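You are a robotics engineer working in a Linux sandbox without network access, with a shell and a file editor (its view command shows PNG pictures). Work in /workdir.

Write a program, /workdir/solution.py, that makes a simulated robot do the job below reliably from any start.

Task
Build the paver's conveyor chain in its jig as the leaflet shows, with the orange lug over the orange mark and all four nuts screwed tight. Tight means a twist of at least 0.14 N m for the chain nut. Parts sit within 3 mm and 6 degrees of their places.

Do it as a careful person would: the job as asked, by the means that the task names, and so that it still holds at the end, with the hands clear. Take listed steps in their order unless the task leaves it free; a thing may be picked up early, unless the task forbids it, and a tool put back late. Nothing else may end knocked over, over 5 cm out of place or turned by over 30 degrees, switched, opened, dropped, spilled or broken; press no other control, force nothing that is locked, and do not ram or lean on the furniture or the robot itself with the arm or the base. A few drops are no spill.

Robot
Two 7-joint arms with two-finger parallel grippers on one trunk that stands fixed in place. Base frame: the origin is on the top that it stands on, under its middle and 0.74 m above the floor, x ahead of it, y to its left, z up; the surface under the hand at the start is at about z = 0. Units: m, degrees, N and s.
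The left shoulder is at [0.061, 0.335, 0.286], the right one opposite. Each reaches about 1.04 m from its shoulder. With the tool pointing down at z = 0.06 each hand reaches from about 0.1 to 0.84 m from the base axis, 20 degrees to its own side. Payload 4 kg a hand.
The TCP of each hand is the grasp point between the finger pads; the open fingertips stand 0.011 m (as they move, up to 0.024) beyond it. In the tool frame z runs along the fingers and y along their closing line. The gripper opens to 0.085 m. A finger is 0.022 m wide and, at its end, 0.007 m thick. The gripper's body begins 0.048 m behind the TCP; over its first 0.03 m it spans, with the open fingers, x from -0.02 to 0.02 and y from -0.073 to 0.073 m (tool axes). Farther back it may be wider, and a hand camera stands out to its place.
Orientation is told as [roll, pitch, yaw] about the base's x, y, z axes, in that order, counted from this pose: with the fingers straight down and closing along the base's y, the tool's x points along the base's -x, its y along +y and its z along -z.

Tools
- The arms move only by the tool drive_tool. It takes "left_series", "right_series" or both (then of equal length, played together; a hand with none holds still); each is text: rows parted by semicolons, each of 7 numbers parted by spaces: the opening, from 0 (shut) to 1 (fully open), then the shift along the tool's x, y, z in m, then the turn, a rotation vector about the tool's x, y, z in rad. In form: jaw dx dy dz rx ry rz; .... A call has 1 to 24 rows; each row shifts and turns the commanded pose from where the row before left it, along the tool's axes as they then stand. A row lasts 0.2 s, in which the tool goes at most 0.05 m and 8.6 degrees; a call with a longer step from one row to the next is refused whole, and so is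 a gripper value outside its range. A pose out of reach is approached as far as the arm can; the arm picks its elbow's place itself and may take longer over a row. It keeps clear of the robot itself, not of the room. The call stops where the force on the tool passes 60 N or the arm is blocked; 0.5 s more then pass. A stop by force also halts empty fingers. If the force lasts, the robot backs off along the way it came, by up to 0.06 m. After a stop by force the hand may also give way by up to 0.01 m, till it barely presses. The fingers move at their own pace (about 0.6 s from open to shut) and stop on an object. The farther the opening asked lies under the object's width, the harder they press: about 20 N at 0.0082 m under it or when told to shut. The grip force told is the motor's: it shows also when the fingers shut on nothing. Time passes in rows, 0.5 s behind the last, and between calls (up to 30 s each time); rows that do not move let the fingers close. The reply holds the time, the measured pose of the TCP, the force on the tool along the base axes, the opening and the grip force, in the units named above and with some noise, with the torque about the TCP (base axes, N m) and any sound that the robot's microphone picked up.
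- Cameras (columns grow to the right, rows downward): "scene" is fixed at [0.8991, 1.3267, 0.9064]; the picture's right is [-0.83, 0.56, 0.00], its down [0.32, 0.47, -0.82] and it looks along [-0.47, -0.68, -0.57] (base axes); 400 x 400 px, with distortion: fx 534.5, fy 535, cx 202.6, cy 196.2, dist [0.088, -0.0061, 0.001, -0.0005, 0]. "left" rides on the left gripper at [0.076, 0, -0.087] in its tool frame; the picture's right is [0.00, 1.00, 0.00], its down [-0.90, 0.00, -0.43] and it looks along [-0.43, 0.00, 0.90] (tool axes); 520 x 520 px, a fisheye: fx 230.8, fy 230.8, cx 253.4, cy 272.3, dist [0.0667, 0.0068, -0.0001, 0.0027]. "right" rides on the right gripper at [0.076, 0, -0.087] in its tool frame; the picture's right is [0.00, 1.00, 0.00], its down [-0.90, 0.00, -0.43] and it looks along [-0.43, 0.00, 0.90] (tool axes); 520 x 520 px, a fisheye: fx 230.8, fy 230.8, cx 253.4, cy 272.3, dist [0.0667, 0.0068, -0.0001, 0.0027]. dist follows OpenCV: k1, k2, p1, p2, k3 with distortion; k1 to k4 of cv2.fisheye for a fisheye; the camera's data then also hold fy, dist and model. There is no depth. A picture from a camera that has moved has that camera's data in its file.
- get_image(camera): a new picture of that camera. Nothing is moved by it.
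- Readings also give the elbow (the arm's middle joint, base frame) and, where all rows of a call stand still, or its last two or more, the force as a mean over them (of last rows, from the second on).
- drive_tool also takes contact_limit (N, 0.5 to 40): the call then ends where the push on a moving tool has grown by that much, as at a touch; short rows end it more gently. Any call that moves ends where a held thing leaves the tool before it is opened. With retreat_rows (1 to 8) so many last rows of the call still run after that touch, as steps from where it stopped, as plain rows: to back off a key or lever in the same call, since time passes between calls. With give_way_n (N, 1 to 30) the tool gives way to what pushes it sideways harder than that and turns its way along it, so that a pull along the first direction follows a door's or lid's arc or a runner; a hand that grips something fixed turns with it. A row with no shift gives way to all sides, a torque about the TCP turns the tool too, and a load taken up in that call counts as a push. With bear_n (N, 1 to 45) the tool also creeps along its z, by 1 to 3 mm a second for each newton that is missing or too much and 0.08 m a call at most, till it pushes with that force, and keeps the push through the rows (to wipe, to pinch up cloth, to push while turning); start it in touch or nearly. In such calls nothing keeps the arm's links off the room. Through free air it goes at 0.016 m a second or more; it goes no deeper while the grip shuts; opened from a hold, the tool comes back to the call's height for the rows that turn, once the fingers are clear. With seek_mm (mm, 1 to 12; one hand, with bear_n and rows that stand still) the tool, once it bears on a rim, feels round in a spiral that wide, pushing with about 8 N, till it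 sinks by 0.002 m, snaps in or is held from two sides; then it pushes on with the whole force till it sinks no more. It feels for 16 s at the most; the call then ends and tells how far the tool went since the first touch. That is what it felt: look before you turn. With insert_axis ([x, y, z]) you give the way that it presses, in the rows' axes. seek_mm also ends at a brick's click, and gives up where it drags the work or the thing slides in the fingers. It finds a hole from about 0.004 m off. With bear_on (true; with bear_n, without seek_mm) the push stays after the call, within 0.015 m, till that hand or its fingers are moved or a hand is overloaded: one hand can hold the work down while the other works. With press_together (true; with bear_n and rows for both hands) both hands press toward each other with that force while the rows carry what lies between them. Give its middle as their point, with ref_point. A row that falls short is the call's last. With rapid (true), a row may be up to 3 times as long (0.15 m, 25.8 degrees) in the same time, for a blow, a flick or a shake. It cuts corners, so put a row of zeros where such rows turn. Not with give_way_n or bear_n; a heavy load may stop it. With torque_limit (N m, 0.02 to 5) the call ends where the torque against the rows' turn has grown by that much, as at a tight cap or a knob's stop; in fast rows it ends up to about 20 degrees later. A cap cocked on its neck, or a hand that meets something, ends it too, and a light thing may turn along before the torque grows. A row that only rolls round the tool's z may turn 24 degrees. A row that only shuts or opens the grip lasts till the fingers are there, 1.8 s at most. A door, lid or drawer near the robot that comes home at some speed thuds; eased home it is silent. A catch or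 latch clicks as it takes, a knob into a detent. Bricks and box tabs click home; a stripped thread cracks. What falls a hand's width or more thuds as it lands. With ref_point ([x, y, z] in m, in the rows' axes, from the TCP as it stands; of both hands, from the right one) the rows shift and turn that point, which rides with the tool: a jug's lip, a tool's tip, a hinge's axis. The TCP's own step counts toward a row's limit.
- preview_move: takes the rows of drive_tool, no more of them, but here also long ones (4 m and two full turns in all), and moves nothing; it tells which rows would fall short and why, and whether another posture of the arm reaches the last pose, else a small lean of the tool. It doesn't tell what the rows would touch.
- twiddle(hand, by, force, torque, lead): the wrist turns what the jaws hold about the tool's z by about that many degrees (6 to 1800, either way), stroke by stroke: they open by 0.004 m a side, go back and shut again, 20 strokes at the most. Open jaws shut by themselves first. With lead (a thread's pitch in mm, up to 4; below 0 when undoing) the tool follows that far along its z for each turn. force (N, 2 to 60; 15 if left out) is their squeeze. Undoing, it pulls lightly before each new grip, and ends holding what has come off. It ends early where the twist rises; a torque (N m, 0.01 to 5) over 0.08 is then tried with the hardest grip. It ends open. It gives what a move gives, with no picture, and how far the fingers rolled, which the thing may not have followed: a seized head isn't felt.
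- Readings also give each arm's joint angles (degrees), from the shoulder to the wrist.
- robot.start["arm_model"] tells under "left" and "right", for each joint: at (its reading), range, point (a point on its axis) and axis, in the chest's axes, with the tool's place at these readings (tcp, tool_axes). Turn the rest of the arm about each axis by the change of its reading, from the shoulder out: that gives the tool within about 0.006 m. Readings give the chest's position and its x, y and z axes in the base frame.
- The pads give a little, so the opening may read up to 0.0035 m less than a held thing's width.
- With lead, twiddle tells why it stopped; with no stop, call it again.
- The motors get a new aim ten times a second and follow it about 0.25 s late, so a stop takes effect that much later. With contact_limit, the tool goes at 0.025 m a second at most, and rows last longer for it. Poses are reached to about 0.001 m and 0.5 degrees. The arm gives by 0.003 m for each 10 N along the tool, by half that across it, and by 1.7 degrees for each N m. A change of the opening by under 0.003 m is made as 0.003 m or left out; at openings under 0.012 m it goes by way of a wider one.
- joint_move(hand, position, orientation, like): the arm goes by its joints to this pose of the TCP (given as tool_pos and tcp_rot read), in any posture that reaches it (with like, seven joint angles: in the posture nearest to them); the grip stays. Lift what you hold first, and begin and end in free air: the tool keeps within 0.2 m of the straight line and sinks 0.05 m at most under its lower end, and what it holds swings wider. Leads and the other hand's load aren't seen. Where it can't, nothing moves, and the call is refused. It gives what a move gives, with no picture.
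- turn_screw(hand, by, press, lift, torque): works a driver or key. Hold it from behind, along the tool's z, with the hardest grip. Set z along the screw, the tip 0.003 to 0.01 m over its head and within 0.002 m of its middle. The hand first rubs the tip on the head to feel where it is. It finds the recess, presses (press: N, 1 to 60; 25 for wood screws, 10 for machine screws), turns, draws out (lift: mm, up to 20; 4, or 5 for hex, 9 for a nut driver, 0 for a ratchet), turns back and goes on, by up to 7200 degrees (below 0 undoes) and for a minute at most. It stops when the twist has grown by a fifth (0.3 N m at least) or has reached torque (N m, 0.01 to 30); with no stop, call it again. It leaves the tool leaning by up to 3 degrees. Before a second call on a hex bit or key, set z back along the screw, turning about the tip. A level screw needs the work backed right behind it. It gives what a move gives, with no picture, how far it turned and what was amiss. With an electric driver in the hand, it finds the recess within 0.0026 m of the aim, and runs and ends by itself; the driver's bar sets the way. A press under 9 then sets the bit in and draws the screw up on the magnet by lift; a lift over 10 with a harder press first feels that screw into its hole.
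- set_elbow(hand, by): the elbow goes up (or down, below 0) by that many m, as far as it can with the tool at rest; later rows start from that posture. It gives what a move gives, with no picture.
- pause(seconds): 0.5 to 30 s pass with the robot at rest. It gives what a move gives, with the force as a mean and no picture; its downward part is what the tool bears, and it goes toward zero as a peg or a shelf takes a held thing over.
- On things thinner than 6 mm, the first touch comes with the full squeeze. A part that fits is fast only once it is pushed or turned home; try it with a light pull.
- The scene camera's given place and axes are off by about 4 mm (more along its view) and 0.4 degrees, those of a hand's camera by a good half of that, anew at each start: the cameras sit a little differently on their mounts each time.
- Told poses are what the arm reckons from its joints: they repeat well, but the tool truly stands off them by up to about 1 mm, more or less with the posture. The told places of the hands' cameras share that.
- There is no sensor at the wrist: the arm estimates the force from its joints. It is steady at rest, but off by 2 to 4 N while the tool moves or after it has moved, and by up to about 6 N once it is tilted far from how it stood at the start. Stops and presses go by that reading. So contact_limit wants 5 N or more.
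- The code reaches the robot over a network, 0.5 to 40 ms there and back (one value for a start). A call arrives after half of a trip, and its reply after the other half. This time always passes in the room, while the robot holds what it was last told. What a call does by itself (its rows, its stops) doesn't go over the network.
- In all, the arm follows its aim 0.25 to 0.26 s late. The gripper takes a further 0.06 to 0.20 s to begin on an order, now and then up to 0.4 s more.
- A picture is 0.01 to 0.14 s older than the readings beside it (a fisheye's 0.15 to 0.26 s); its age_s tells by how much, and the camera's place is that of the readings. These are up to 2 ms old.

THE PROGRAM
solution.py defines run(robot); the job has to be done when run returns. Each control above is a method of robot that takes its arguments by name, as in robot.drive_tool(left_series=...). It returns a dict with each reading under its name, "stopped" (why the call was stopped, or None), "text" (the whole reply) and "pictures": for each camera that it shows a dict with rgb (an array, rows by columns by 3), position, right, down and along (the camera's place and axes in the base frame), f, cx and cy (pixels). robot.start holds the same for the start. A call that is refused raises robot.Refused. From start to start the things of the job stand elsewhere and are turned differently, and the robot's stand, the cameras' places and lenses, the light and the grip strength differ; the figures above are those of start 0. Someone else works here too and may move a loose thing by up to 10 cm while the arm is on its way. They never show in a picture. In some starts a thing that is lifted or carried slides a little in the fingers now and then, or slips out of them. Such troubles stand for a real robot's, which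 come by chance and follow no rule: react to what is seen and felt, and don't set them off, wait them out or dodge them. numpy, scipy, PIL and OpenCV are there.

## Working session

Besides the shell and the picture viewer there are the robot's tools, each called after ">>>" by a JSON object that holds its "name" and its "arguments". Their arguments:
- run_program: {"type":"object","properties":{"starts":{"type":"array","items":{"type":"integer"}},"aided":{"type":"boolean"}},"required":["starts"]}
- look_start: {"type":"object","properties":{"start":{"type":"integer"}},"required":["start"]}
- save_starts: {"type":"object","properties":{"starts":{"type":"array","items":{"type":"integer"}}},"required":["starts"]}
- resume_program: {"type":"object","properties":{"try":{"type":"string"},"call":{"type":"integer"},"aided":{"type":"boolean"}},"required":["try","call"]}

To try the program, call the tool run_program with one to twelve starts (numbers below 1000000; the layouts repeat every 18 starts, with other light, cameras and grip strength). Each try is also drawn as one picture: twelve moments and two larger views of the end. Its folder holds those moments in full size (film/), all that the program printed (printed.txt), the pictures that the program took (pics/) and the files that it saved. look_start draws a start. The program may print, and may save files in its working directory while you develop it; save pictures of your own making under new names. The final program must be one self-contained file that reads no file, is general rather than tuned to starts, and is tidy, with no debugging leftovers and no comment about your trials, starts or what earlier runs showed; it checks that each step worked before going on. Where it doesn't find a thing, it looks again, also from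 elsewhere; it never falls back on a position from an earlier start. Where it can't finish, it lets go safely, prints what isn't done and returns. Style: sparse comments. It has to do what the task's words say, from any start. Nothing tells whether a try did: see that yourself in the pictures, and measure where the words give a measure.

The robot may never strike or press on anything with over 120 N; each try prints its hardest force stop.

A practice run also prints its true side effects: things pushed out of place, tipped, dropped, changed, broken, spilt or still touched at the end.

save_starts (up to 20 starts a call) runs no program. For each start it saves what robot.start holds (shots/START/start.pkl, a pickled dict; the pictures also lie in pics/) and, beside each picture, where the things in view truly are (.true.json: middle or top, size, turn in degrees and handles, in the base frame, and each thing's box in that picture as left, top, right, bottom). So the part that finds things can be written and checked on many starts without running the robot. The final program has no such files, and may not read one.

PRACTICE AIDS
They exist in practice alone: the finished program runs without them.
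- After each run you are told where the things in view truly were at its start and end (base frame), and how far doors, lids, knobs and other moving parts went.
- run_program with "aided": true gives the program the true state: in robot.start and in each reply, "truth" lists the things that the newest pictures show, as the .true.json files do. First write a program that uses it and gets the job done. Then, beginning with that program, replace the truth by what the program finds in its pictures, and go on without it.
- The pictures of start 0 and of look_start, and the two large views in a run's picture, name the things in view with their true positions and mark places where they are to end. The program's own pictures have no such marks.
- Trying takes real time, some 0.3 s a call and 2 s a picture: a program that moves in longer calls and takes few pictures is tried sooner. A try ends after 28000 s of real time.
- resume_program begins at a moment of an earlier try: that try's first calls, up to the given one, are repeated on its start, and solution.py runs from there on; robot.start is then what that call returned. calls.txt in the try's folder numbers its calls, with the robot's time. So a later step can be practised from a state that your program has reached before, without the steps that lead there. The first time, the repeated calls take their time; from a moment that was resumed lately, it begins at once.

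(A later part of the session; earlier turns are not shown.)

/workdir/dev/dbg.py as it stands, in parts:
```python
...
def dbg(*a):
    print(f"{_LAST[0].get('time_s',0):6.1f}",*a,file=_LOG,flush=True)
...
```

>>> {"name": "run_program", "arguments": {"starts": [36,37,38,39,40,41,42,43,44]}}

```text
start 36: the program ran to its end; ended at 691 s after 490 calls; force stops 0; side effects: none; picture: runs/014_start36/film.png
truly, at the start (base frame, m): pin link middle [0.56, 0.402, 0.032], turned 119.0 degrees; pin link middle [0.615, 0.535, 0.032], turned -86.0 degrees; bushed link middle [0.369, 0.089, 0.019], turned 22.0 degrees; inner side bar middle [0.251, 0.291, 0.016], turned -42.0 degrees; bushed link middle [0.27, 0.552, 0.019], turned 42.0 degrees; inner side bar middle [0.184, 0.241, 0.016], turned -45.0 degrees; bushed link middle [0.332, 0.413, 0.019], turned 152.0 degrees; inner side bar middle [0.138, 0.195, 0.016], turned -45.0 degrees; chain roller middle [0.001, 0.213, 0.013], turned 45.0 degrees; chain roller middle [0.129, 0.001, 0.013], turned 19.0 degrees; chain roller middle [0.298, 0.021, 0.013], turned -134.0 degrees; chain roller middle [0.2, -0.187, 0.013], turned 131.0 degrees; chain roller middle [0.201, -0.078, 0.013], turned -173.0 degrees; chain roller middle [0.175, 0.037, 0.013], turned -49.0 degrees; outer side bar middle [0.091, 0.148, 0.016], turned -45.0 degrees; slat lug bar middle [0.037, 0.093, 0.016], turned -45.0 degrees
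truly, at the end (base frame, m): pin link middle [0.305, 0.171, 0.042], turned 45.0 degrees; pin link middle [0.395, 0.261, 0.042], turned -135.0 degrees; bushed link middle [0.261, 0.126, 0.035], turned 45.0 degrees; inner side bar middle [0.44, 0.306, 0.05], turned 46.0 degrees; bushed link middle [0.35, 0.217, 0.035], turned 46.0 degrees; inner side bar middle [0.261, 0.126, 0.05], turned 45.0 degrees; bushed link middle [0.44, 0.306, 0.035], turned -134.0 degrees; inner side bar middle [0.35, 0.216, 0.05], turned 46.0 degrees; chain roller middle [0.239, 0.104, 0.035], turned -45.0 degrees; chain roller middle [0.283, 0.149, 0.035], turned 77.0 degrees; chain roller middle [0.373, 0.239, 0.035], turned -31.0 degrees; chain roller middle [0.418, 0.283, 0.035], turned -46.0 degrees; chain roller middle [0.328, 0.194, 0.035], turned 88.0 degrees; outer side bar middle [0.305, 0.171, 0.057], turned -135.0 degrees; slat lug bar middle [0.374, 0.352, 0.003], turned -135.0 degrees; chain nut middle [0.523, 0.24, 0.005], turned 12.0 degrees
Trying again: the left arm was stopped on its way: stopped in row 4 (left hand): the held thing left the tool; the commanded pose is now the measured one.
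Trying again: lifting the outer bar was stopped (stopped in row 3 (right hand): the held thing left the tool; the commanded pose is now the measured one).
Trying again: lifting the outer bar was stopped (stopped in row 3 (right hand): the held thing left the tool; the commanded pose is now the measured one).
Trying again: lifting the outer bar was stopped (stopped in row 3 (right hand): the held thing left the tool; the commanded pose is now the measured one).
Trying again: the left arm was stopped on its way: stopped in row 13 (left hand): the held thing left the tool; the commanded pose is now the measured one.
Trying again: lifting the lug bar was stopped (stopped in row 3 (left hand): the held thing left the tool; the commanded pose is now the measured one).
Trying again: no lug bar can be taken as it lies.
Trying again: no lug bar can be taken as it lies.
Trying again: no lug bar can be taken as it lies.
Trying again: no lug bar can be taken as it lies.
Trying again: no lug bar can be taken as it lies.
Trying again: no lug bar can be taken as it lies.
Trying again: no lug bar can be taken as it lies.
Trying again: no lug bar can be taken as it lies.
Trying again: no lug bar can be taken as it lies.
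Trying again: no lug bar can be taken as it lies.
Trying again: no lug bar can be taken as it lies.
Trying again: no lug bar can be taken as it lies.
Trying again: no lug bar can be taken as it lies.
Trying again: no lug bar can be taken as it lies.
Trying again: no lug bar can be taken as it lies.
Trying again: no lug bar can be taken as it lies.
Trying again: no lug bar can be taken as it lies.
Trying again: no lug bar can be taken as it lies.
Trying again: no lug bar can be taken as it lies.
Trying again: no lug bar can be taken as it lies.
Not done: the lug bar would not go on. Still to be fitted: lug bar, nut, nut, nut, nut.

start 37: the program ran to its end; ended at 1298 s after 548 calls; force stops 0; side effects: none; picture: runs/014_start37/film.png
truly, at the start (base frame, m): pin link middle [0.558, 0.299, 0.032], turned -122.0 degrees; pin link middle [0.497, 0.478, 0.032], turned 52.0 degrees; bushed link middle [0.401, 0.518, 0.019], turned 12.0 degrees; inner side bar middle [0.231, 0.288, 0.016], turned -45.0 degrees; bushed link middle [0.327, 0.425, 0.019], turned -61.0 degrees; inner side bar middle [0.185, 0.241, 0.016], turned -45.0 degrees; bushed link middle [0.669, 0.507, 0.019], turned -8.0 degrees; inner side bar middle [0.138, 0.194, 0.016], turned -45.0 degrees; chain roller middle [0.139, 0.065, 0.013], turned -64.0 degrees; chain roller middle [0.129, -0.03, 0.013], turned -55.0 degrees; chain roller middle [0.281, -0.196, 0.013], turned 84.0 degrees; chain roller middle [0.292, 0.02, 0.013], turned 77.0 degrees; chain roller middle [0.153, -0.131, 0.013], turned 99.0 degrees; chain roller middle [0.234, -0.105, 0.013], turned 134.0 degrees; outer side bar middle [0.091, 0.148, 0.016], turned -45.0 degrees; slat lug bar middle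 [0.037, 0.093, 0.016], turned -45.0 degrees
truly, at the end (base frame, m): pin link middle [0.306, 0.171, 0.042], turned 45.0 degrees; pin link middle [0.395, 0.261, 0.042], turned 44.0 degrees; bushed link middle [0.35, 0.216, 0.035], turned 45.0 degrees; inner side bar middle [0.441, 0.305, 0.05], turned 45.0 degrees; bushed link middle [0.261, 0.126, 0.035], turned -135.0 degrees; inner side bar middle [0.351, 0.216, 0.05], turned 45.0 degrees; bushed link middle [0.44, 0.305, 0.035], turned 45.0 degrees; inner side bar middle [0.26, 0.126, 0.05], turned -135.0 degrees; chain roller middle [0.283, 0.148, 0.035], turned 72.0 degrees; chain roller middle [0.238, 0.104, 0.035], turned -145.0 degrees; chain roller middle [0.463, 0.328, 0.035], turned -158.0 degrees; chain roller middle [0.418, 0.282, 0.035], turned -179.0 degrees; chain roller middle [0.328, 0.194, 0.035], turned -144.0 degrees; chain roller middle [0.373, 0.238, 0.035], turned -107.0 degrees; outer side bar middle [0.305, 0.171, 0.057], turned -135.0 degrees; slat lug bar middle [0.387, 0.268, 0.057], turned -136.0 degrees
Trying again: the pin link is not seen in its place.
Trying again: lifting the pin link was stopped (stopped in row 3 (left hand): the held thing left the tool; the commanded pose is now the measured one).
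Trying again: lifting the inner bar was stopped (stopped in row 3 (left hand): the held thing left the tool; the commanded pose is now the measured one).
Trying again: the nut is not seen in its place.
Trying again: no nut can be taken as it lies.
Trying again: no nut can be taken as it lies.
Trying again: no nut can be taken as it lies.
Trying again: no nut can be taken as it lies.
Trying again: no nut can be taken as it lies.
Trying again: no nut can be taken as it lies.
Trying again: no nut can be taken as it lies.
Trying again: no nut can be taken as it lies.
Trying again: no nut can be taken as it lies.
Trying again: no nut can be taken as it lies.
Trying again: no nut can be taken as it lies.
Trying again: no nut can be taken as it lies.
Trying again: no nut can be taken as it lies.
Trying again: no nut can be taken as it lies.
Trying again: no nut can be taken as it lies.
Trying again: no nut can be taken as it lies.
Trying again: no nut can be taken as it lies.
Trying again: no nut can be taken as it lies.
Trying again: no nut can be taken as it lies.
Trying again: no nut can be taken as it lies.
Trying again: no nut can be taken as it lies.
Trying again: no nut can be taken as it lies.
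Trying again: no nut can be taken as it lies.
Trying again: no nut can be taken as it lies.
Trying again: no nut can be taken as it lies.
Not done: the nut would not go on. Still to be fitted: nut.

start 38: the program ran to its end; ended at 1290 s after 471 calls; force stops 0; side effects: none; picture: runs/014_start38/film.png
truly, at the start (base frame, m): pin link middle [0.357, 0.557, 0.032], turned -127.0 degrees; pin link middle [0.338, 0.364, 0.032], turned 14.0 degrees; bushed link middle [0.234, 0.432, 0.019], turned 57.0 degrees; inner side bar middle [0.231, 0.288, 0.016], turned -45.0 degrees; bushed link middle [0.606, 0.498, 0.019], turned 136.0 degrees; inner side bar middle [0.185, 0.241, 0.016], turned -45.0 degrees; bushed link middle [0.466, 0.179, 0.019], turned 43.0 degrees; inner side bar middle [0.131, 0.187, 0.016], turned -44.0 degrees; chain roller middle [0.11, 0.027, 0.013], turned -119.0 degrees; chain roller middle [0.327, 0.045, 0.013], turned -11.0 degrees; chain roller middle [0.19, -0.033, 0.013], turned -124.0 degrees; chain roller middle [0.397, 0.127, 0.013], turned 41.0 degrees; chain roller middle [0.076, -0.089, 0.013], turned -55.0 degrees; chain roller middle [0.365, -0.077, 0.013], turned 138.0 degrees; outer side bar middle [0.091, 0.148, 0.016], turned -45.0 degrees; slat lug bar middle [0.037, 0.093, 0.016], turned -45.0 degrees
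truly, at the end (base frame, m): pin link middle [0.395, 0.261, 0.042], turned -136.0 degrees; pin link middle [0.305, 0.171, 0.042], turned 45.0 degrees; bushed link middle [0.26, 0.126, 0.035], turned -135.0 degrees; inner side bar middle [0.44, 0.305, 0.05], turned 45.0 degrees; bushed link middle [0.35, 0.216, 0.035], turned -135.0 degrees; inner side bar middle [0.35, 0.216, 0.05], turned 45.0 degrees; bushed link middle [0.44, 0.305, 0.035], turned 45.0 degrees; inner side bar middle [0.26, 0.126, 0.05], turned -135.0 degrees; chain roller middle [0.238, 0.104, 0.035], turned 124.0 degrees; chain roller middle [0.373, 0.239, 0.035], turned -4.0 degrees; chain roller middle [0.462, 0.328, 0.035], turned 116.0 degrees; chain roller middle [0.327, 0.194, 0.035], turned 95.0 degrees; chain roller middle [0.283, 0.149, 0.035], turned -76.0 degrees; outer side bar middle [0.305, 0.171, 0.057], turned -135.0 degrees; slat lug bar middle [0.388, 0.268, 0.057], turned -135.0 degrees; chain nut middle [0.372, 0.239, 0.065], turned -177.0 degrees
Trying again: the pin link has moved.
The chain is built and its nuts are tight.

start 39: the program ran to its end; ended at 1382 s after 491 calls; force stops 0; side effects: none; picture: runs/014_start39/film.png
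truly, at the start (base frame, m): pin link middle [0.413, 0.625, 0.032], turned 74.0 degrees; pin link middle [0.721, 0.364, 0.032], turned 74.0 degrees; bushed link middle [0.286, 0.383, 0.019], turned -65.0 degrees; inner side bar middle [0.231, 0.288, 0.016], turned -45.0 degrees; bushed link middle [0.566, 0.486, 0.019], turned -114.0 degrees; inner side bar middle [0.196, 0.237, 0.016], turned -46.0 degrees; bushed link middle [0.286, 0.525, 0.019], turned 131.0 degrees; inner side bar middle [0.122, 0.193, 0.016], turned -45.0 degrees; chain roller middle [0.328, 0.053, 0.013], turned -73.0 degrees; chain roller middle [0.273, -0.019, 0.013], turned 22.0 degrees; chain roller middle [0.47, 0.228, 0.013], turned 132.0 degrees; chain roller middle [0.116, -0.038, 0.013], turned -130.0 degrees; chain roller middle [0.249, -0.104, 0.013], turned -95.0 degrees; chain roller middle [0.095, 0.021, 0.013], turned -111.0 degrees; outer side bar middle [0.095, 0.136, 0.016], turned -47.0 degrees; slat lug bar middle [0.037, 0.093, 0.016], turned -45.0 degrees
truly, at the end (base frame, m): pin link middle [0.305, 0.171, 0.042], turned 44.0 degrees; pin link middle [0.395, 0.261, 0.042], turned 45.0 degrees; bushed link middle [0.26, 0.126, 0.035], turned -135.0 degrees; inner side bar middle [0.439, 0.305, 0.05], turned 45.0 degrees; bushed link middle [0.35, 0.216, 0.035], turned -135.0 degrees; inner side bar middle [0.35, 0.216, 0.05], turned 45.0 degrees; bushed link middle [0.44, 0.305, 0.035], turned -135.0 degrees; inner side bar middle [0.26, 0.126, 0.05], turned 45.0 degrees; chain roller middle [0.417, 0.282, 0.035], turned 17.0 degrees; chain roller middle [0.462, 0.328, 0.035], turned 126.0 degrees; chain roller middle [0.328, 0.193, 0.035], turned -138.0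 degrees; chain roller middle [0.283, 0.149, 0.035], turned -40.0 degrees; chain roller middle [0.373, 0.238, 0.035], turned 22.0 degrees; chain roller middle [0.237, 0.104, 0.035], turned 128.0 degrees; outer side bar middle [0.305, 0.171, 0.057], turned -136.0 degrees; slat lug bar middle [0.387, 0.268, 0.057], turned -135.0 degrees
Trying again: the left arm was stopped on its way: stopped in row 4 (left hand): the held thing left the tool; the commanded pose is now the measured one.
Trying again: the nut is not seen in its place.
Trying again: no nut can be taken as it lies.
Trying again: no nut can be taken as it lies.
Trying again: no nut can be taken as it lies.
Trying again: no nut can be taken as it lies.
Trying again: no nut can be taken as it lies.
Trying again: no nut can be taken as it lies.
Trying again: no nut can be taken as it lies.
Trying again: no nut can be taken as it lies.
Trying again: no nut can be taken as it lies.
Trying again: no nut can be taken as it lies.
Trying again: no nut can be taken as it lies.
Trying again: no nut can be taken as it lies.
Trying again: no nut can be taken as it lies.
Trying again: no nut can be taken as it lies.
Trying again: no nut can be taken as it lies.
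Trying again: no nut can be taken as it lies.
Trying again: no nut can be taken as it lies.
Trying again: no nut can be taken as it lies.
Trying again: no nut can be taken as it lies.
Trying again: no nut can be taken as it lies.
Trying again: no nut can be taken as it lies.
Trying again: no nut can be taken as it lies.
Trying again: no nut can be taken as it lies.
Not done: the nut would not go on. Still to be fitted: nut.

start 40: the program ran to its end; ended at 1777 s after 524 calls; force stops 0; side effects: none; picture: runs/014_start40/film.png
truly, at the start (base frame, m): pin link middle [0.51, 0.259, 0.032], turned -139.0 degrees; pin link middle [0.528, 0.531, 0.032], turned 107.0 degrees; bushed link middle [0.261, 0.417, 0.019], turned -45.0 degrees; inner side bar middle [0.231, 0.288, 0.016], turned -45.0 degrees; bushed link middle [0.386, 0.446, 0.019], turned -39.0 degrees; inner side bar middle [0.184, 0.241, 0.016], turned -45.0 degrees; bushed link middle [0.358, 0.559, 0.019], turned -138.0 degrees; inner side bar middle [0.138, 0.195, 0.016], turned -45.0 degrees; chain roller middle [0.146, 0.064, 0.013], turned -170.0 degrees; chain roller middle [0.18, -0.194, 0.013], turned 123.0 degrees; chain roller middle [0.314, -0.061, 0.013], turned -15.0 degrees; chain roller middle [0.183, -0.022, 0.013], turned 42.0 degrees; chain roller middle [0.14, -0.083, 0.013], turned -44.0 degrees; chain roller middle [0.316, 0.047, 0.013], turned 180.0 degrees; outer side bar middle [0.091, 0.148, 0.016], turned -45.0 degrees; slat lug bar middle [0.037, 0.093, 0.016], turned -45.0 degrees
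truly, at the end (base frame, m): pin link middle [0.305, 0.171, 0.042], turned -135.0 degrees; pin link middle [0.394, 0.26, 0.042], turned 45.0 degrees; bushed link middle [0.26, 0.126, 0.035], turned 45.0 degrees; inner side bar middle [0.44, 0.305, 0.05], turned 45.0 degrees; bushed link middle [0.44, 0.305, 0.035], turned 45.0 degrees; inner side bar middle [0.261, 0.126, 0.05], turned 45.0 degrees; bushed link middle [0.35, 0.216, 0.035], turned -135.0 degrees; inner side bar middle [0.35, 0.216, 0.05], turned 45.0 degrees; chain roller middle [0.327, 0.193, 0.035], turned -37.0 degrees; chain roller middle [0.462, 0.328, 0.035], turned -116.0 degrees; chain roller middle [0.238, 0.103, 0.035], turned -17.0 degrees; chain roller middle [0.283, 0.148, 0.035], turned -60.0 degrees; outer side bar middle [0.305, 0.171, 0.057], turned -134.0 degrees; slat lug bar middle [0.387, 0.268, 0.057], turned -135.0 degrees; chain nut middle [0.282, 0.148, 0.065], turned 152.0 degrees; chain nut middle [0.327, 0.194, 0.065], turned 108.0 degrees
Trying again: the lug bar is not in the fingers.
The chain is built and its nuts are tight.

start 41: the program ran to its end; ended at 1709 s after 648 calls; force stops 0; side effects: none; picture: runs/014_start41/film.png
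truly, at the start (base frame, m): pin link middle [0.295, 0.348, 0.032], turned -61.0 degrees; pin link middle [0.572, 0.463, 0.032], turned 120.0 degrees; bushed link middle [0.427, 0.495, 0.019], turned 53.0 degrees; inner side bar middle [0.231, 0.288, 0.016], turned -45.0 degrees; bushed link middle [0.3, 0.49, 0.019], turned 14.0 degrees; inner side bar middle [0.187, 0.244, 0.016], turned -44.0 degrees; bushed link middle [0.408, 0.661, 0.019], turned 60.0 degrees; inner side bar middle [0.138, 0.194, 0.016], turned -45.0 degrees; chain roller middle [0.262, -0.084, 0.013], turned 6.0 degrees; chain roller middle [0.257, 0.012, 0.013], turned 113.0 degrees; chain roller middle [0.166, -0.074, 0.013], turned 75.0 degrees; chain roller middle [0.321, -0.132, 0.013], turned 3.0 degrees; chain roller middle [0.158, 0.041, 0.013], turned -112.0 degrees; chain roller middle [0.029, 0.235, 0.013], turned -21.0 degrees; outer side bar middle [0.091, 0.148, 0.016], turned -45.0 degrees; slat lug bar middle [0.037, 0.093, 0.016], turned -45.0 degrees
truly, at the end (base frame, m): pin link middle [0.305, 0.171, 0.042], turned -135.0 degrees; pin link middle [0.395, 0.26, 0.042], turned 45.0 degrees; bushed link middle [0.261, 0.126, 0.035], turned 45.0 degrees; inner side bar middle [0.441, 0.305, 0.05], turned 45.0 degrees; bushed link middle [0.44, 0.305, 0.035], turned 45.0 degrees; inner side bar middle [0.261, 0.126, 0.05], turned 44.0 degrees; bushed link middle [0.35, 0.216, 0.035], turned 45.0 degrees; inner side bar middle [0.351, 0.216, 0.05], turned 45.0 degrees; chain roller middle [0.373, 0.238, 0.035], turned 108.0 degrees; chain roller middle [0.284, 0.148, 0.035], turned 121.0 degrees; chain roller middle [0.328, 0.194, 0.035], turned -9.0 degrees; chain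 roller middle [0.238, 0.104, 0.035], turned -53.0 degrees; outer side bar middle [0.306, 0.171, 0.057], turned -134.0 degrees; slat lug bar middle [0.388, 0.268, 0.057], turned -135.0 degrees; chain nut middle [0.327, 0.194, 0.065], turned -13.0 degrees; chain nut middle [0.283, 0.148, 0.071], turned -171.0 degrees
Trying again: the pin link has moved.
Trying again: the nut is not seen in its place.
Trying again: the nut can't be fitted as it is held.
Trying again: the nut is not seen in its place.
Trying again: the nut has moved.
Trying again: the nut is not in the fingers.
Trying again: the nut is not in the fingers.
Trying again: no nut can be taken as it lies.
Trying again: no nut can be taken as it lies.
Trying again: no nut can be taken as it lies.
Trying again: no nut can be taken as it lies.
Trying again: no nut can be taken as it lies.
Trying again: no nut can be taken as it lies.
Trying again: no nut can be taken as it lies.
Trying again: no nut can be taken as it lies.
Trying again: no nut can be taken as it lies.
Trying again: no nut can be taken as it lies.
Trying again: no nut can be taken as it lies.
Trying again: no nut can be taken as it lies.
Trying again: no nut can be taken as it lies.
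Trying again: no nut can be taken as it lies.
Trying again: no nut can be taken as it lies.
Trying again: no nut can be taken as it lies.
Not done: the nut would not go on. Still to be fitted: nut.

start 42: the program ran to its end; ended at 2131 s after 843 calls; force stops 0; side effects: none; picture: runs/014_start42/film.png
truly, at the start (base frame, m): pin link middle [0.471, 0.487, 0.032], turned 124.0 degrees; pin link middle [0.572, 0.548, 0.032], turned 179.0 degrees; bushed link middle [0.34, 0.422, 0.019], turned 19.0 degrees; inner side bar middle [0.231, 0.288, 0.016], turned -45.0 degrees; bushed link middle [0.207, 0.443, 0.019], turned -144.0 degrees; inner side bar middle [0.194, 0.233, 0.016], turned -46.0 degrees; bushed link middle [0.378, 0.581, 0.019], turned -77.0 degrees; inner side bar middle [0.138, 0.195, 0.016], turned -45.0 degrees; chain roller middle [0.429, 0.171, 0.013], turned 155.0 degrees; chain roller middle [0.3, 0.021, 0.013], turned -12.0 degrees; chain roller middle [0.22, -0.142, 0.013], turned -131.0 degrees; chain roller middle [0.186, 0.01, 0.013], turned -13.0 degrees; chain roller middle [0.402, 0.12, 0.013], turned -134.0 degrees; outer side bar middle [0.091, 0.148, 0.016], turned -45.0 degrees; slat lug bar middle [0.037, 0.093, 0.016], turned -45.0 degrees; chain nut middle [0.149, 0.343, 0.005], turned 76.0 degrees
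truly, at the end (base frame, m): pin link middle [0.395, 0.261, 0.042], turned 44.0 degrees; pin link middle [0.305, 0.171, 0.042], turned 45.0 degrees; bushed link middle [0.26, 0.126, 0.035], turned 45.0 degrees; inner side bar middle [0.35, 0.216, 0.05], turned -135.0 degrees; bushed link middle [0.44, 0.305, 0.035], turned -135.0 degrees; inner side bar middle [0.441, 0.305, 0.05], turned 45.0 degrees; bushed link middle [0.35, 0.216, 0.035], turned -135.0 degrees; inner side bar middle [0.26, 0.126, 0.05], turned 44.0 degrees; chain roller middle [0.328, 0.193, 0.035], turned -161.0 degrees; chain roller middle [0.418, 0.283, 0.035], turned 91.0 degrees; chain roller middle [0.463, 0.328, 0.035], turned -11.0 degrees; chain roller middle [0.238, 0.104, 0.035], turned 24.0 degrees; chain roller middle [0.283, 0.148, 0.035], turned -61.0 degrees; outer side bar middle [0.305, 0.171, 0.057], turned -135.0 degrees; slat lug bar middle [0.387, 0.269, 0.057], turned -135.0 degrees; chain nut middle [0.282, 0.149, 0.066], turned -143.0 degrees
Trying again: the bushed link can't be fitted as it is held.
Trying again: the bushed link is not in the fingers.
Trying again: the bushed link can't be fitted as it is held.
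Trying again: the bushed link does not go on.
Trying again: there is no way to the roller.
Trying again: there is no way to the roller.
Trying again: the nut is not seen in its place.
Trying again: the nut does not go on.
Trying again: the nut does not go on.
Trying again: the nut can't be fitted as it is held.
Trying again: the nut is not seen in its place.
Trying again: the nut is not seen in its place.
Trying again: no nut can be taken as it lies.
Trying again: no nut can be taken as it lies.
Trying again: no nut can be taken as it lies.
Trying again: no nut can be taken as it lies.
Trying again: no nut can be taken as it lies.
Trying again: no nut can be taken as it lies.
Trying again: no nut can be taken as it lies.
Trying again: no nut can be taken as it lies.
Trying again: no nut can be taken as it lies.
Trying again: no nut can be taken as it lies.
Trying again: no nut can be taken as it lies.
Trying again: no nut can be taken as it lies.
Trying again: no nut can be taken as it lies.
Trying again: no nut can be taken as it lies.
Trying again: no nut can be taken as it lies.
Not done: the nut would not go on. Still to be fitted: nut.

start 43: the program ran to its end; ended at 1297 s after 461 calls; force stops 0; side effects: none; picture: runs/014_start43/film.png
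truly, at the start (base frame, m): pin link middle [0.364, 0.583, 0.032], turned 71.0 degrees; pin link middle [0.616, 0.519, 0.032], turned -33.0 degrees; bushed link middle [0.252, 0.401, 0.019], turned 117.0 degrees; inner side bar middle [0.246, 0.301, 0.016], turned -46.0 degrees; bushed link middle [0.379, 0.437, 0.019], turned -41.0 degrees; inner side bar middle [0.184, 0.241, 0.016], turned -45.0 degrees; bushed link middle [0.569, 0.372, 0.019], turned -53.0 degrees; inner side bar middle [0.138, 0.195, 0.016], turned -45.0 degrees; chain roller middle [0.344, 0.311, 0.013], turned -80.0 degrees; chain roller middle [0.028, -0.084, 0.013], turned 53.0 degrees; chain roller middle [0.318, 0.071, 0.013], turned -16.0 degrees; chain roller middle [0.314, -0.114, 0.013], turned 12.0 degrees; chain roller middle [0.243, -0.02, 0.013], turned -127.0 degrees; chain roller middle [0.389, 0.127, 0.013], turned -93.0 degrees; outer side bar middle [0.091, 0.148, 0.016], turned -45.0 degrees; slat lug bar middle [0.037, 0.093, 0.016], turned -45.0 degrees
truly, at the end (base frame, m): pin link middle [0.306, 0.171, 0.042], turned 45.0 degrees; pin link middle [0.395, 0.261, 0.042], turned -136.0 degrees; bushed link middle [0.261, 0.126, 0.035], turned 45.0 degrees; inner side bar middle [0.44, 0.305, 0.05], turned 46.0 degrees; bushed link middle [0.44, 0.306, 0.035], turned 45.0 degrees; inner side bar middle [0.351, 0.216, 0.05], turned 46.0 degrees; bushed link middle [0.351, 0.216, 0.035], turned 46.0 degrees; inner side bar middle [0.261, 0.126, 0.05], turned 45.0 degrees; chain roller middle [0.238, 0.104, 0.035], turned -166.0 degrees; chain roller middle [0.284, 0.149, 0.035], turned 172.0 degrees; chain roller middle [0.462, 0.329, 0.035], turned 74.0 degrees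; chain roller middle [0.329, 0.193, 0.035], turned 147.0 degrees; chain roller middle [0.418, 0.283, 0.035], turned -22.0 degrees; chain roller middle [0.373, 0.239, 0.035], turned -18.0 degrees; outer side bar middle [0.306, 0.171, 0.057], turned -135.0 degrees; slat lug bar middle [0.388, 0.269, 0.057], turned -136.0 degrees
The chain is built and its nuts are tight.

start 44: the program ran to its end; ended at 1637 s after 685 calls; force stops 0; side effects: none; picture: runs/014_start44/film.png
truly, at the start (base frame, m): pin link middle [0.568, 0.323, 0.032], turned -128.0 degrees; pin link middle [0.526, 0.504, 0.032], turned -54.0 degrees; bushed link middle [0.421, 0.609, 0.019], turned -78.0 degrees; inner side bar middle [0.231, 0.288, 0.016], turned -45.0 degrees; bushed link middle [0.317, 0.348, 0.019], turned 46.0 degrees; inner side bar middle [0.175, 0.234, 0.016], turned -45.0 degrees; bushed link middle [0.244, 0.513, 0.019], turned 42.0 degrees; inner side bar middle [0.138, 0.195, 0.016], turned -45.0 degrees; chain roller middle [0.152, 0.356, 0.013], turned 96.0 degrees; chain roller middle [0.292, 0.002, 0.013], turned -106.0 degrees; chain roller middle [0.169, -0.083, 0.013], turned 112.0 degrees; chain roller middle [0.167, 0.025, 0.013], turned 110.0 degrees; chain roller middle [0.375, -0.127, 0.013], turned -138.0 degrees; chain roller middle [0.093, -0.009, 0.013], turned 47.0 degrees; outer side bar middle [0.107, 0.148, 0.016], turned -44.0 degrees; slat lug bar middle [0.037, 0.093, 0.016], turned -45.0 degrees
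truly, at the end (base frame, m): pin link middle [0.305, 0.171, 0.042], turned -135.0 degrees; pin link middle [0.395, 0.261, 0.042], turned -136.0 degrees; bushed link middle [0.35, 0.216, 0.035], turned -134.0 degrees; inner side bar middle [0.44, 0.306, 0.05], turned 45.0 degrees; bushed link middle [0.26, 0.126, 0.035], turned -136.0 degrees; inner side bar middle [0.35, 0.216, 0.05], turned 46.0 degrees; bushed link middle [0.44, 0.305, 0.035], turned 45.0 degrees; inner side bar middle [0.261, 0.126, 0.05], turned 44.0 degrees; chain roller middle [0.284, 0.148, 0.035], turned -175.0 degrees; chain roller middle [0.373, 0.239, 0.035], turned 0.0 degrees; chain roller middle [0.463, 0.328, 0.035], turned -129.0 degrees; chain roller middle [0.418, 0.283, 0.035], turned -128.0 degrees; chain roller middle [0.328, 0.193, 0.035], turned -7.0 degrees; chain roller middle [0.238, 0.104, 0.035], turned 92.0 degrees; outer side bar middle [0.305, 0.171, 0.057], turned -135.0 degrees; slat lug bar middle [0.387, 0.269, 0.057], turned -136.0 degrees
Trying again: lifting the lug bar was stopped (stopped in row 3 (left hand): the held thing left the tool; the commanded pose is now the measured one).
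Trying again: the nut can't be fitted as it is held.
Trying again: the nut can't be fitted as it is held.
Trying again: the nut can't be fitted as it is held.
Trying again: the nut can't be fitted as it is held.
Trying again: the nut can't be fitted as it is held.
Trying again: the nut can't be fitted as it is held.
Trying again: the nut can't be fitted as it is held.
Trying again: the nut can't be fitted as it is held.
Trying again: the nut can't be fitted as it is held.
Trying again: the nut can't be fitted as it is held.
Trying again: the nut can't be fitted as it is held.
Trying again: the nut can't be fitted as it is held.
The chain is built and its nuts are tight.
```

```bash
cd /workdir/runs; for s in 37 39; do echo == $s; awk '/STEP 19/{p=1} p' 014_start$s/dbg.txt | grep -v "no nut can" | cut -c1-230 | head -60; done
```

```text
== 37
1264.2 STEP 19 nut -1.5 0.06 call 545
1264.2   TROUBLE in step : the nut would not go on
1298.2 END real 3066
== 39
1122.5 STEP 19 nut -1.5 0.06 call 456
1122.5  plan left [361.4  339.99   0.  ] tilt 0 cost 1.1 pitch 0 pinch 0 
1127.7   look 81 left [361.4 340.1 113.3] w 33.2 call 460
1127.7      fit nut [361.4  339.99   0.  ] [ 1.36  2.19 -0.  ] [-0.   -0.   -0.74] 0.77
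1132.3     drive 6 z 26.3 miss [-0.67  0.25 -0.42] [-0.   -0.   -0.05] F [-1.2 -1.3  0.6] w 33.2 
1133.3     jaws 0 w 18.9 38.9 F [-1.2 -1.4  0.8]
1134.5     drive 3 z 116.0 miss [-0.35  0.31  0.38] [-0.04 -0.09 -0.05] F [-1.   0.  -1.9] w 18.9 
1137.2   look 82 left [226.9 161.1 116.8] w 18.9 call 467
1137.2      fit nut [227.37 160.56  90.8 ] [-0.27  0.67 -0.03] [0.03 0.06 1.63] 0.81
1137.2      fit nut [222.44 165.51  90.89] [-0.44  0.68  4.68] [ -0.53 -15.99  -1.66] 0.65
1137.2      fit nut [223.35 164.6   90.76] [-0.29  0.41  4.46] [ -2.08 -28.42  -1.74] 0.64
1137.2      fit nut [224.33 163.62  90.94] [-6.39  0.83  0.23] [-0.37  6.92  2.13] 0.72
1137.2      fit nut [225.18 162.76  91.4 ] [ 0.17  0.3  -2.63] [-0.96 13.08  0.02] 0.57
1137.2      fit nut [222.43 165.51  85.89] [1.58 0.63 8.04] [ -0.5  -15.88  -1.77] 0.66
1137.2      fit nut [223.34 164.6   85.76] [0.35 0.85 7.11] [  0.02 -22.6   -1.38] 0.76
1137.2      fit nut [224.31 163.62  85.94] [ 0.95  0.83 -2.32] [-0.06  1.19  0.19] 0.69
1137.2      fit nut [225.17 162.76  86.4 ] [ 4.35  0.7  -3.23] [-0.01 -1.87  1.5 ] 0.51
1137.2      fit nut [229.5  158.43  90.88] [ 3.35  0.98 -4.69] [-0.96 15.39 -0.14] 0.79
1137.2      fit nut [230.41 157.52  90.74] [ 5.17  0.83 -3.03] [-0.24  5.82  0.01] 0.68
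1137.2      fit nut [231.38 156.54  90.92] [ 7.16  0.42 -1.73] [-0.66 -8.51  2.03] 0.80
1137.2      fit nut [232.24 155.68  91.39] [7.45 0.4  0.74] [ -1.4  -20.56   1.93] 0.79
1137.2      fit nut [229.48 158.43  85.88] [ 6.39  0.69 -6.58] [ 0.61 -4.67  0.72] 0.46
1137.2      fit nut [230.39 157.52  85.74] [ 8.91  0.6  -5.09] [  1.09 -14.65   2.45] 0.50
1137.2      fit nut [231.37 156.54  85.92] [ 2.62  0.38 -2.31] [-1.8  16.15  3.48] 0.43
1137.2      fit nut [232.23 155.68  86.39] [-1.01 -0.01 -0.34] [-0.21 13.8   0.89] 0.32
1137.2    held [-1.02  0.67  0.29] [ 0.03 -0.04  1.69]
1137.2      fit jig [348.37 216.33   0.15] [ 0.01 -0.69  0.13] [-0.   -0.    0.07] 0.74
1137.2      fit pin link [303.67 170.83  10.29] [ 0.09  0.17 -0.  ] [-0.  0. -0.] 0.86
1137.2      fit bushed link [349.28 215.56  16.29] [ 0.01 -0.01 -0.  ] [-0.    0.    0.03] 0.96
1137.2      fit bushed link [258.67 125.99  16.29] [-0.06  0.14  0.  ] [-0. -0.  0.] 0.82
1137.2      fit roller [326.7  193.91  22.29] [0. 0. 0.] [0. 0. 0.] 0.00
1137.2      fit roller [282.18 148.38  22.29] [0. 0. 0.] [0. 0. 0.] 0.00
1137.2      fit roller [235.81 102.88  22.29] [0.01 0.02 0.  ] [-0.  0. -0.] 0.74
1137.2      fit inner bar [349.73 215.61  47.29] [-0.   -0.17  0.  ] [-0.   -0.   -0.07] 0.83
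1137.2      fit inner bar [259.37 126.61  47.29] [ 0.08 -0.36  0.  ] [ 0.   -0.    0.07] 0.77
1137.2      fit outer bar [303.65 171.24  54.29] [-0.03  0.15 -0.  ] [-0.   -0.    0.02] 0.74
1137.2      fit nut [326.57 193.13  60.29] [-0.08  0.02  0.  ] [-0. -0.  0.] 0.85
1138.7     drive 2 z 116.2 miss [0.62 0.77 0.41] [0.   0.33 0.  ] F [-1.7 -2.9  0.7] w 18.9 
1140.7     drive 8 z 92.3 miss [0.12 0.67 4.68] [0.   0.19 0.  ] F [-1.1 -0.8 -0.1] w 18.9 STOP stopped in row 6 (left hand): the force on the tool changed by as much as was asked; the commanded pose now lies on the row's line, as
1202.8     twiddle {'hand': 'left', 'by': 1800, 'torque': 0.25, 'lead': 1.75} [0.2829, 0.1494, 0.0951] [-0.5, 0.0, -95.1] 0.0292 None | ['fingers rolled: 950.0', 'strokes: 6']
1272.8     twiddle {'hand': 'left', 'by': 1800, 'torque': 0.25, 'lead': 1.75} [0.2821, 0.1494, 0.0907] [0.1, 0.5, -95.1] 0.0292 None | ['fingers rolled: 900.0', 'strokes: 6']
1332.0     twiddle {'hand': 'left', 'by': 1800, 'torque': 0.25, 'lead': 1.75} [0.2827, 0.1491, 0.0881] [0.6, -0.7, 72.3] 0.0292 the twist at the wrist rose to the torque asked for | ['fingers rolled: 541.0', 'strokes: 6', 'stopped
1332.9     jaws 0.037 w 37.2 0.0 F [-1.7 -2.  -0.8]
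1333.9     drive 2 z 113.2 miss [-0.7   0.3   0.22] [-0.13 -0.06 -0.  ] F [-1.  -0.8 -2. ] w 37.2 
1334.6   look 83 left [282.  149.2 113.1] w 37.2 call 476
1334.6      fit jig [348.87 215.85   0.29] [-0.04  0.36 -0.17] [-0.   -0.   -0.06] 0.78
1334.6      fit pin link [303.29 171.29  10.12] [-0.01  0.11  0.  ] [-0.    0.   -0.06] 0.80
1334.6      fit bushed link [348.99 215.78  16.12] [0. 0. 0.] [0. 0. 0.] 0.00
1334.6      fit bushed link [258.15 126.37  16.12] [-0.12  0.03 -0.  ] [ 0.   -0.   -0.05] 0.83
1334.6      fit roller [326.4  194.16  22.12] [0. 0. 0.] [0. 0. 0.] 0.00
1334.6      fit roller [281.83 148.67  22.12] [ 0.01 -0.04  0.  ] [-0. -0.  0.] 0.83
1334.6      fit roller [235.39 103.24  22.12] [0.11 0.05 0.  ] [-0.  0.  0.] 0.86
1334.6      fit inner bar [349.33 215.96  47.12] [ 0.   -0.16  0.  ] [-0.  0.  0.] 0.95
1334.6      fit inner bar [258.69 127.13  47.12] [0.21 0.04 0.  ] [-0.  0.  0.] 0.84
1334.6      fit outer bar [303.45 171.43  54.12] [-0.06  0.11 -0.  ] [ 0.   -0.   -0.03] 0.78
1334.6      fit nut [326.35 193.37  60.12] [ 0.03 -0.02 -0.  ] [ 0.  0. -0.] 0.59
1334.6      fit nut [280.39 148.92  60.12] [ 0.05 -0.33  0.  ] [-0.   -0.   -3.37] 0.75
1334.6      fit nut [280.39 148.92  60.12] [-0.38 -0.52  0.  ] [ 0.   -0.   -3.84] 0.54
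1334.6      fit nut [280.39 148.92  60.12] [-0.3  -0.29  0.  ] [-0.   -0.   10.76] 0.75
1334.6      fit nut [280.58 149.2   60.12] [-0.39  1.03  2.32] [-3.29 -1.14 -2.11] 0.87
```

```bash
cd /workdir/runs && cat > ../tmp/lg.sh <<'EOF'
#!/bin/bash
# lg.sh RUN FROMSTEP [TOSTEP]: the log without the fits
awk -v a="STEP $2 " -v b="STEP ${3:-99} " 'index($0,a){p=1} index($0,b){p=0} p' /workdir/runs/$1/dbg.txt | grep -v "     fit" | sed -e 's/; the commanded pose.*//' -e 's/the force on the tool changed by as much as was asked/touch/' -e "s/{'hand.*'by': \(-\?[0-9]*\),.*}/\1/" | uniq -f1 | cut -c1-${W:-190}
EOF
chmod +x ../tmp/lg.sh; ../tmp/lg.sh 014_start39 19 | tail -22; echo; ../tmp/lg.sh 014_start37 18 | tail -32; grep "END real" 014_*/dbg.txt
```

```text
1132.3     drive 6 z 26.3 miss [-0.67  0.25 -0.42] [-0.   -0.   -0.05] F [-1.2 -1.3  0.6] w 33.2 
1133.3     jaws 0 w 18.9 38.9 F [-1.2 -1.4  0.8]
1134.5     drive 3 z 116.0 miss [-0.35  0.31  0.38] [-0.04 -0.09 -0.05] F [-1.   0.  -1.9] w 18.9 
1137.2   look 82 left [226.9 161.1 116.8] w 18.9 call 467
1137.2    held [-1.02  0.67  0.29] [ 0.03 -0.04  1.69]
1138.7     drive 2 z 116.2 miss [0.62 0.77 0.41] [0.   0.33 0.  ] F [-1.7 -2.9  0.7] w 18.9 
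1140.7     drive 8 z 92.3 miss [0.12 0.67 4.68] [0.   0.19 0.  ] F [-1.1 -0.8 -0.1] w 18.9 STOP stopped in row 6 (left hand): touch
1202.8     twiddle 1800 [0.2829, 0.1494, 0.0951] [-0.5, 0.0, -95.1] 0.0292 None | ['fingers rolled: 950.0', 'strokes: 6']
1272.8     twiddle 1800 [0.2821, 0.1494, 0.0907] [0.1, 0.5, -95.1] 0.0292 None | ['fingers rolled: 900.0', 'strokes: 6']
1332.0     twiddle 1800 [0.2827, 0.1491, 0.0881] [0.6, -0.7, 72.3] 0.0292 the twist at the wrist rose to the torque asked for | ['fingers rolled: 541.0', 'strokes: 6', 'stopped: the twist at
1332.9     jaws 0.037 w 37.2 0.0 F [-1.7 -2.  -0.8]
1333.9     drive 2 z 113.2 miss [-0.7   0.3   0.22] [-0.13 -0.06 -0.  ] F [-1.  -0.8 -2. ] w 37.2 
1334.6   look 83 left [282.  149.2 113.1] w 37.2 call 476
1334.6   TROUBLE in confirm : the nut is not seen in its place
1334.6  HUNT nut [282.7 149.1  88.1]
1339.5   look 84 left [282.9 149.2 149.8] w 85.2 call 481
1343.8   look 85 left [283.3 149.1 149.5] w 85.2 call 485
1348.0   look 86 left [283.1 149.3 150. ] w 85.2 call 489
1348.0    stray nut [282.7 149.1  88.1] [84, 85, 86] (array([ 97.26, 185.44,   8.53]), 'tilt 56', 'score 0.90')
1348.0   TROUBLE in choose : no nut can be taken as it lies
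1348.0   TROUBLE in step : the nut would not go on
1382.4 END real 3622

1028.4    held [ 1.95  0.44 -3.11] [-1.83 -4.55 -0.44]
1029.9     drive 2 z 116.2 miss [ 0.48 -1.1  -0.47] [-0.07 -0.03  0.24] F [ 0.7  1.3 -1.2] w 18.6 
1032.0     drive 8 z 95.4 miss [ 0.08 -0.5   4.89] [-0.03 -0.17  0.25] F [ 0.7 -0.1  0.5] w 18.6 STOP stopped in row 7 (left hand): touch
1054.2     twiddle 1800 [0.3295, 0.1929, 0.0986] [-2.5, 4.6, 100.3] 0.0 the grip shut on nothing | ['fingers rolled: 230.0', 'strokes: 2', 'stopped: the grip shut on nothing']
1055.4     jaws 0.033 w 32.7 0.1 F [-0.2 -1.5  1.1]
1056.3     drive 2 z 114.8 miss [-0.7  -0.9   0.34] [ 0.02 -0.1   0.01] F [ 0.2 -0.6  0.3] w 32.7 
1057.0   look 91 left [328.7 192.1 114.7] w 32.7 call 512
1057.0   TROUBLE in confirm : the nut is not seen in its place
1057.0  HUNT nut [329.5 192.9  98.6]
1062.4   look 92 left [329.9 193.3 150.4] w 85.1 call 517
1066.6   look 93 left [330.1 193.4 150.3] w 85.1 call 521
1070.7   look 94 left [329.9 193.3 150.3] w 85.1 call 525
1070.7    stray nut [329.5 192.9  98.6] [92, 93, 94] (array([485.93, 148.24,   7.63]), 'tilt 85', 'score 1.08')
1070.7  plan left [358.38 329.71  -0.  ] tilt 0 cost 1.2 pitch 0 pinch 0 
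1078.7   look 95 left [358.2 330.1 114.1] w 32.3 call 529
1083.3     drive 6 z 26.3 miss [-0.21  0.61  0.88] [0.18 0.08 0.11] F [1.6 1.9 2.9] w 32.3 
1084.2     jaws 0 w 19.4 28.7 F [1.7 1.9 3. ]
1085.4     drive 3 z 117.1 miss [-0.39  0.56  1.28] [ 0.21 -0.01  0.1 ] F [1.6 1.1 0.5] w 19.4 
1087.8   look 96 left [274.  189.7 117.7] w 19.4 call 536
1087.8    held [ 0.11  0.76 -0.77] [-0.1   0.12 -0.62]
1089.4     drive 2 z 117.2 miss [ 0.22 -0.04  0.8 ] [0.   0.21 0.  ] F [-0.8 -0.6  0.5] w 19.4 
1091.6     drive 8 z 92.9 miss [-0.08 -0.04  4.4 ] [0.   0.21 0.  ] F [-0.3  0.1  1.9] w 19.4 STOP stopped in row 7 (left hand): touch
1153.1     twiddle 1800 [0.3276, 0.1929, 0.0928] [0.7, 0.0, -80.3] 0.0293 None | ['fingers rolled: 950.0', 'strokes: 6']
1223.4     twiddle 1800 [0.3274, 0.1934, 0.0878] [0.2, -0.5, -80.7] 0.0293 None | ['fingers rolled: 900.0', 'strokes: 6']
1261.7     twiddle 1800 [0.3281, 0.1933, 0.0861] [-0.5, -0.9, 15.9] 0.0293 the twist at the wrist rose to the torque asked for | ['fingers rolled: 321.0', 'strokes: 4', 'stopped: the twist a
1262.6     jaws 0.037 w 37.2 0.0 F [-0.2 -0.3  0.7]
1263.5     drive 2 z 113.2 miss [-0.2   0.3   0.64] [-0.07 -0.12 -0.  ] F [1.5 0.2 1.5] w 37.2 
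1264.2   look 97 left [327.7 193.5 113.3] w 37.2 call 545
1264.2 STEP 19 nut -1.5 0.06 call 545
1264.2   TROUBLE in choose : no nut can be taken as it lies
1264.2   TROUBLE in step : the nut would not go on
1298.2 END real 3066
014_start36/dbg.txt: 691.3 END real 861
014_start37/dbg.txt:1298.2 END real 3066
014_start38/dbg.txt:1289.6 END real 3528
014_start39/dbg.txt:1382.4 END real 3622
014_start40/dbg.txt:1777.2 END real 5071
014_start41/dbg.txt:1709.0 END real 4400
014_start42/dbg.txt:2131.3 END real 5332
014_start43/dbg.txt:1297.5 END real 3535
014_start44/dbg.txt:1637.2 END real 3777
```

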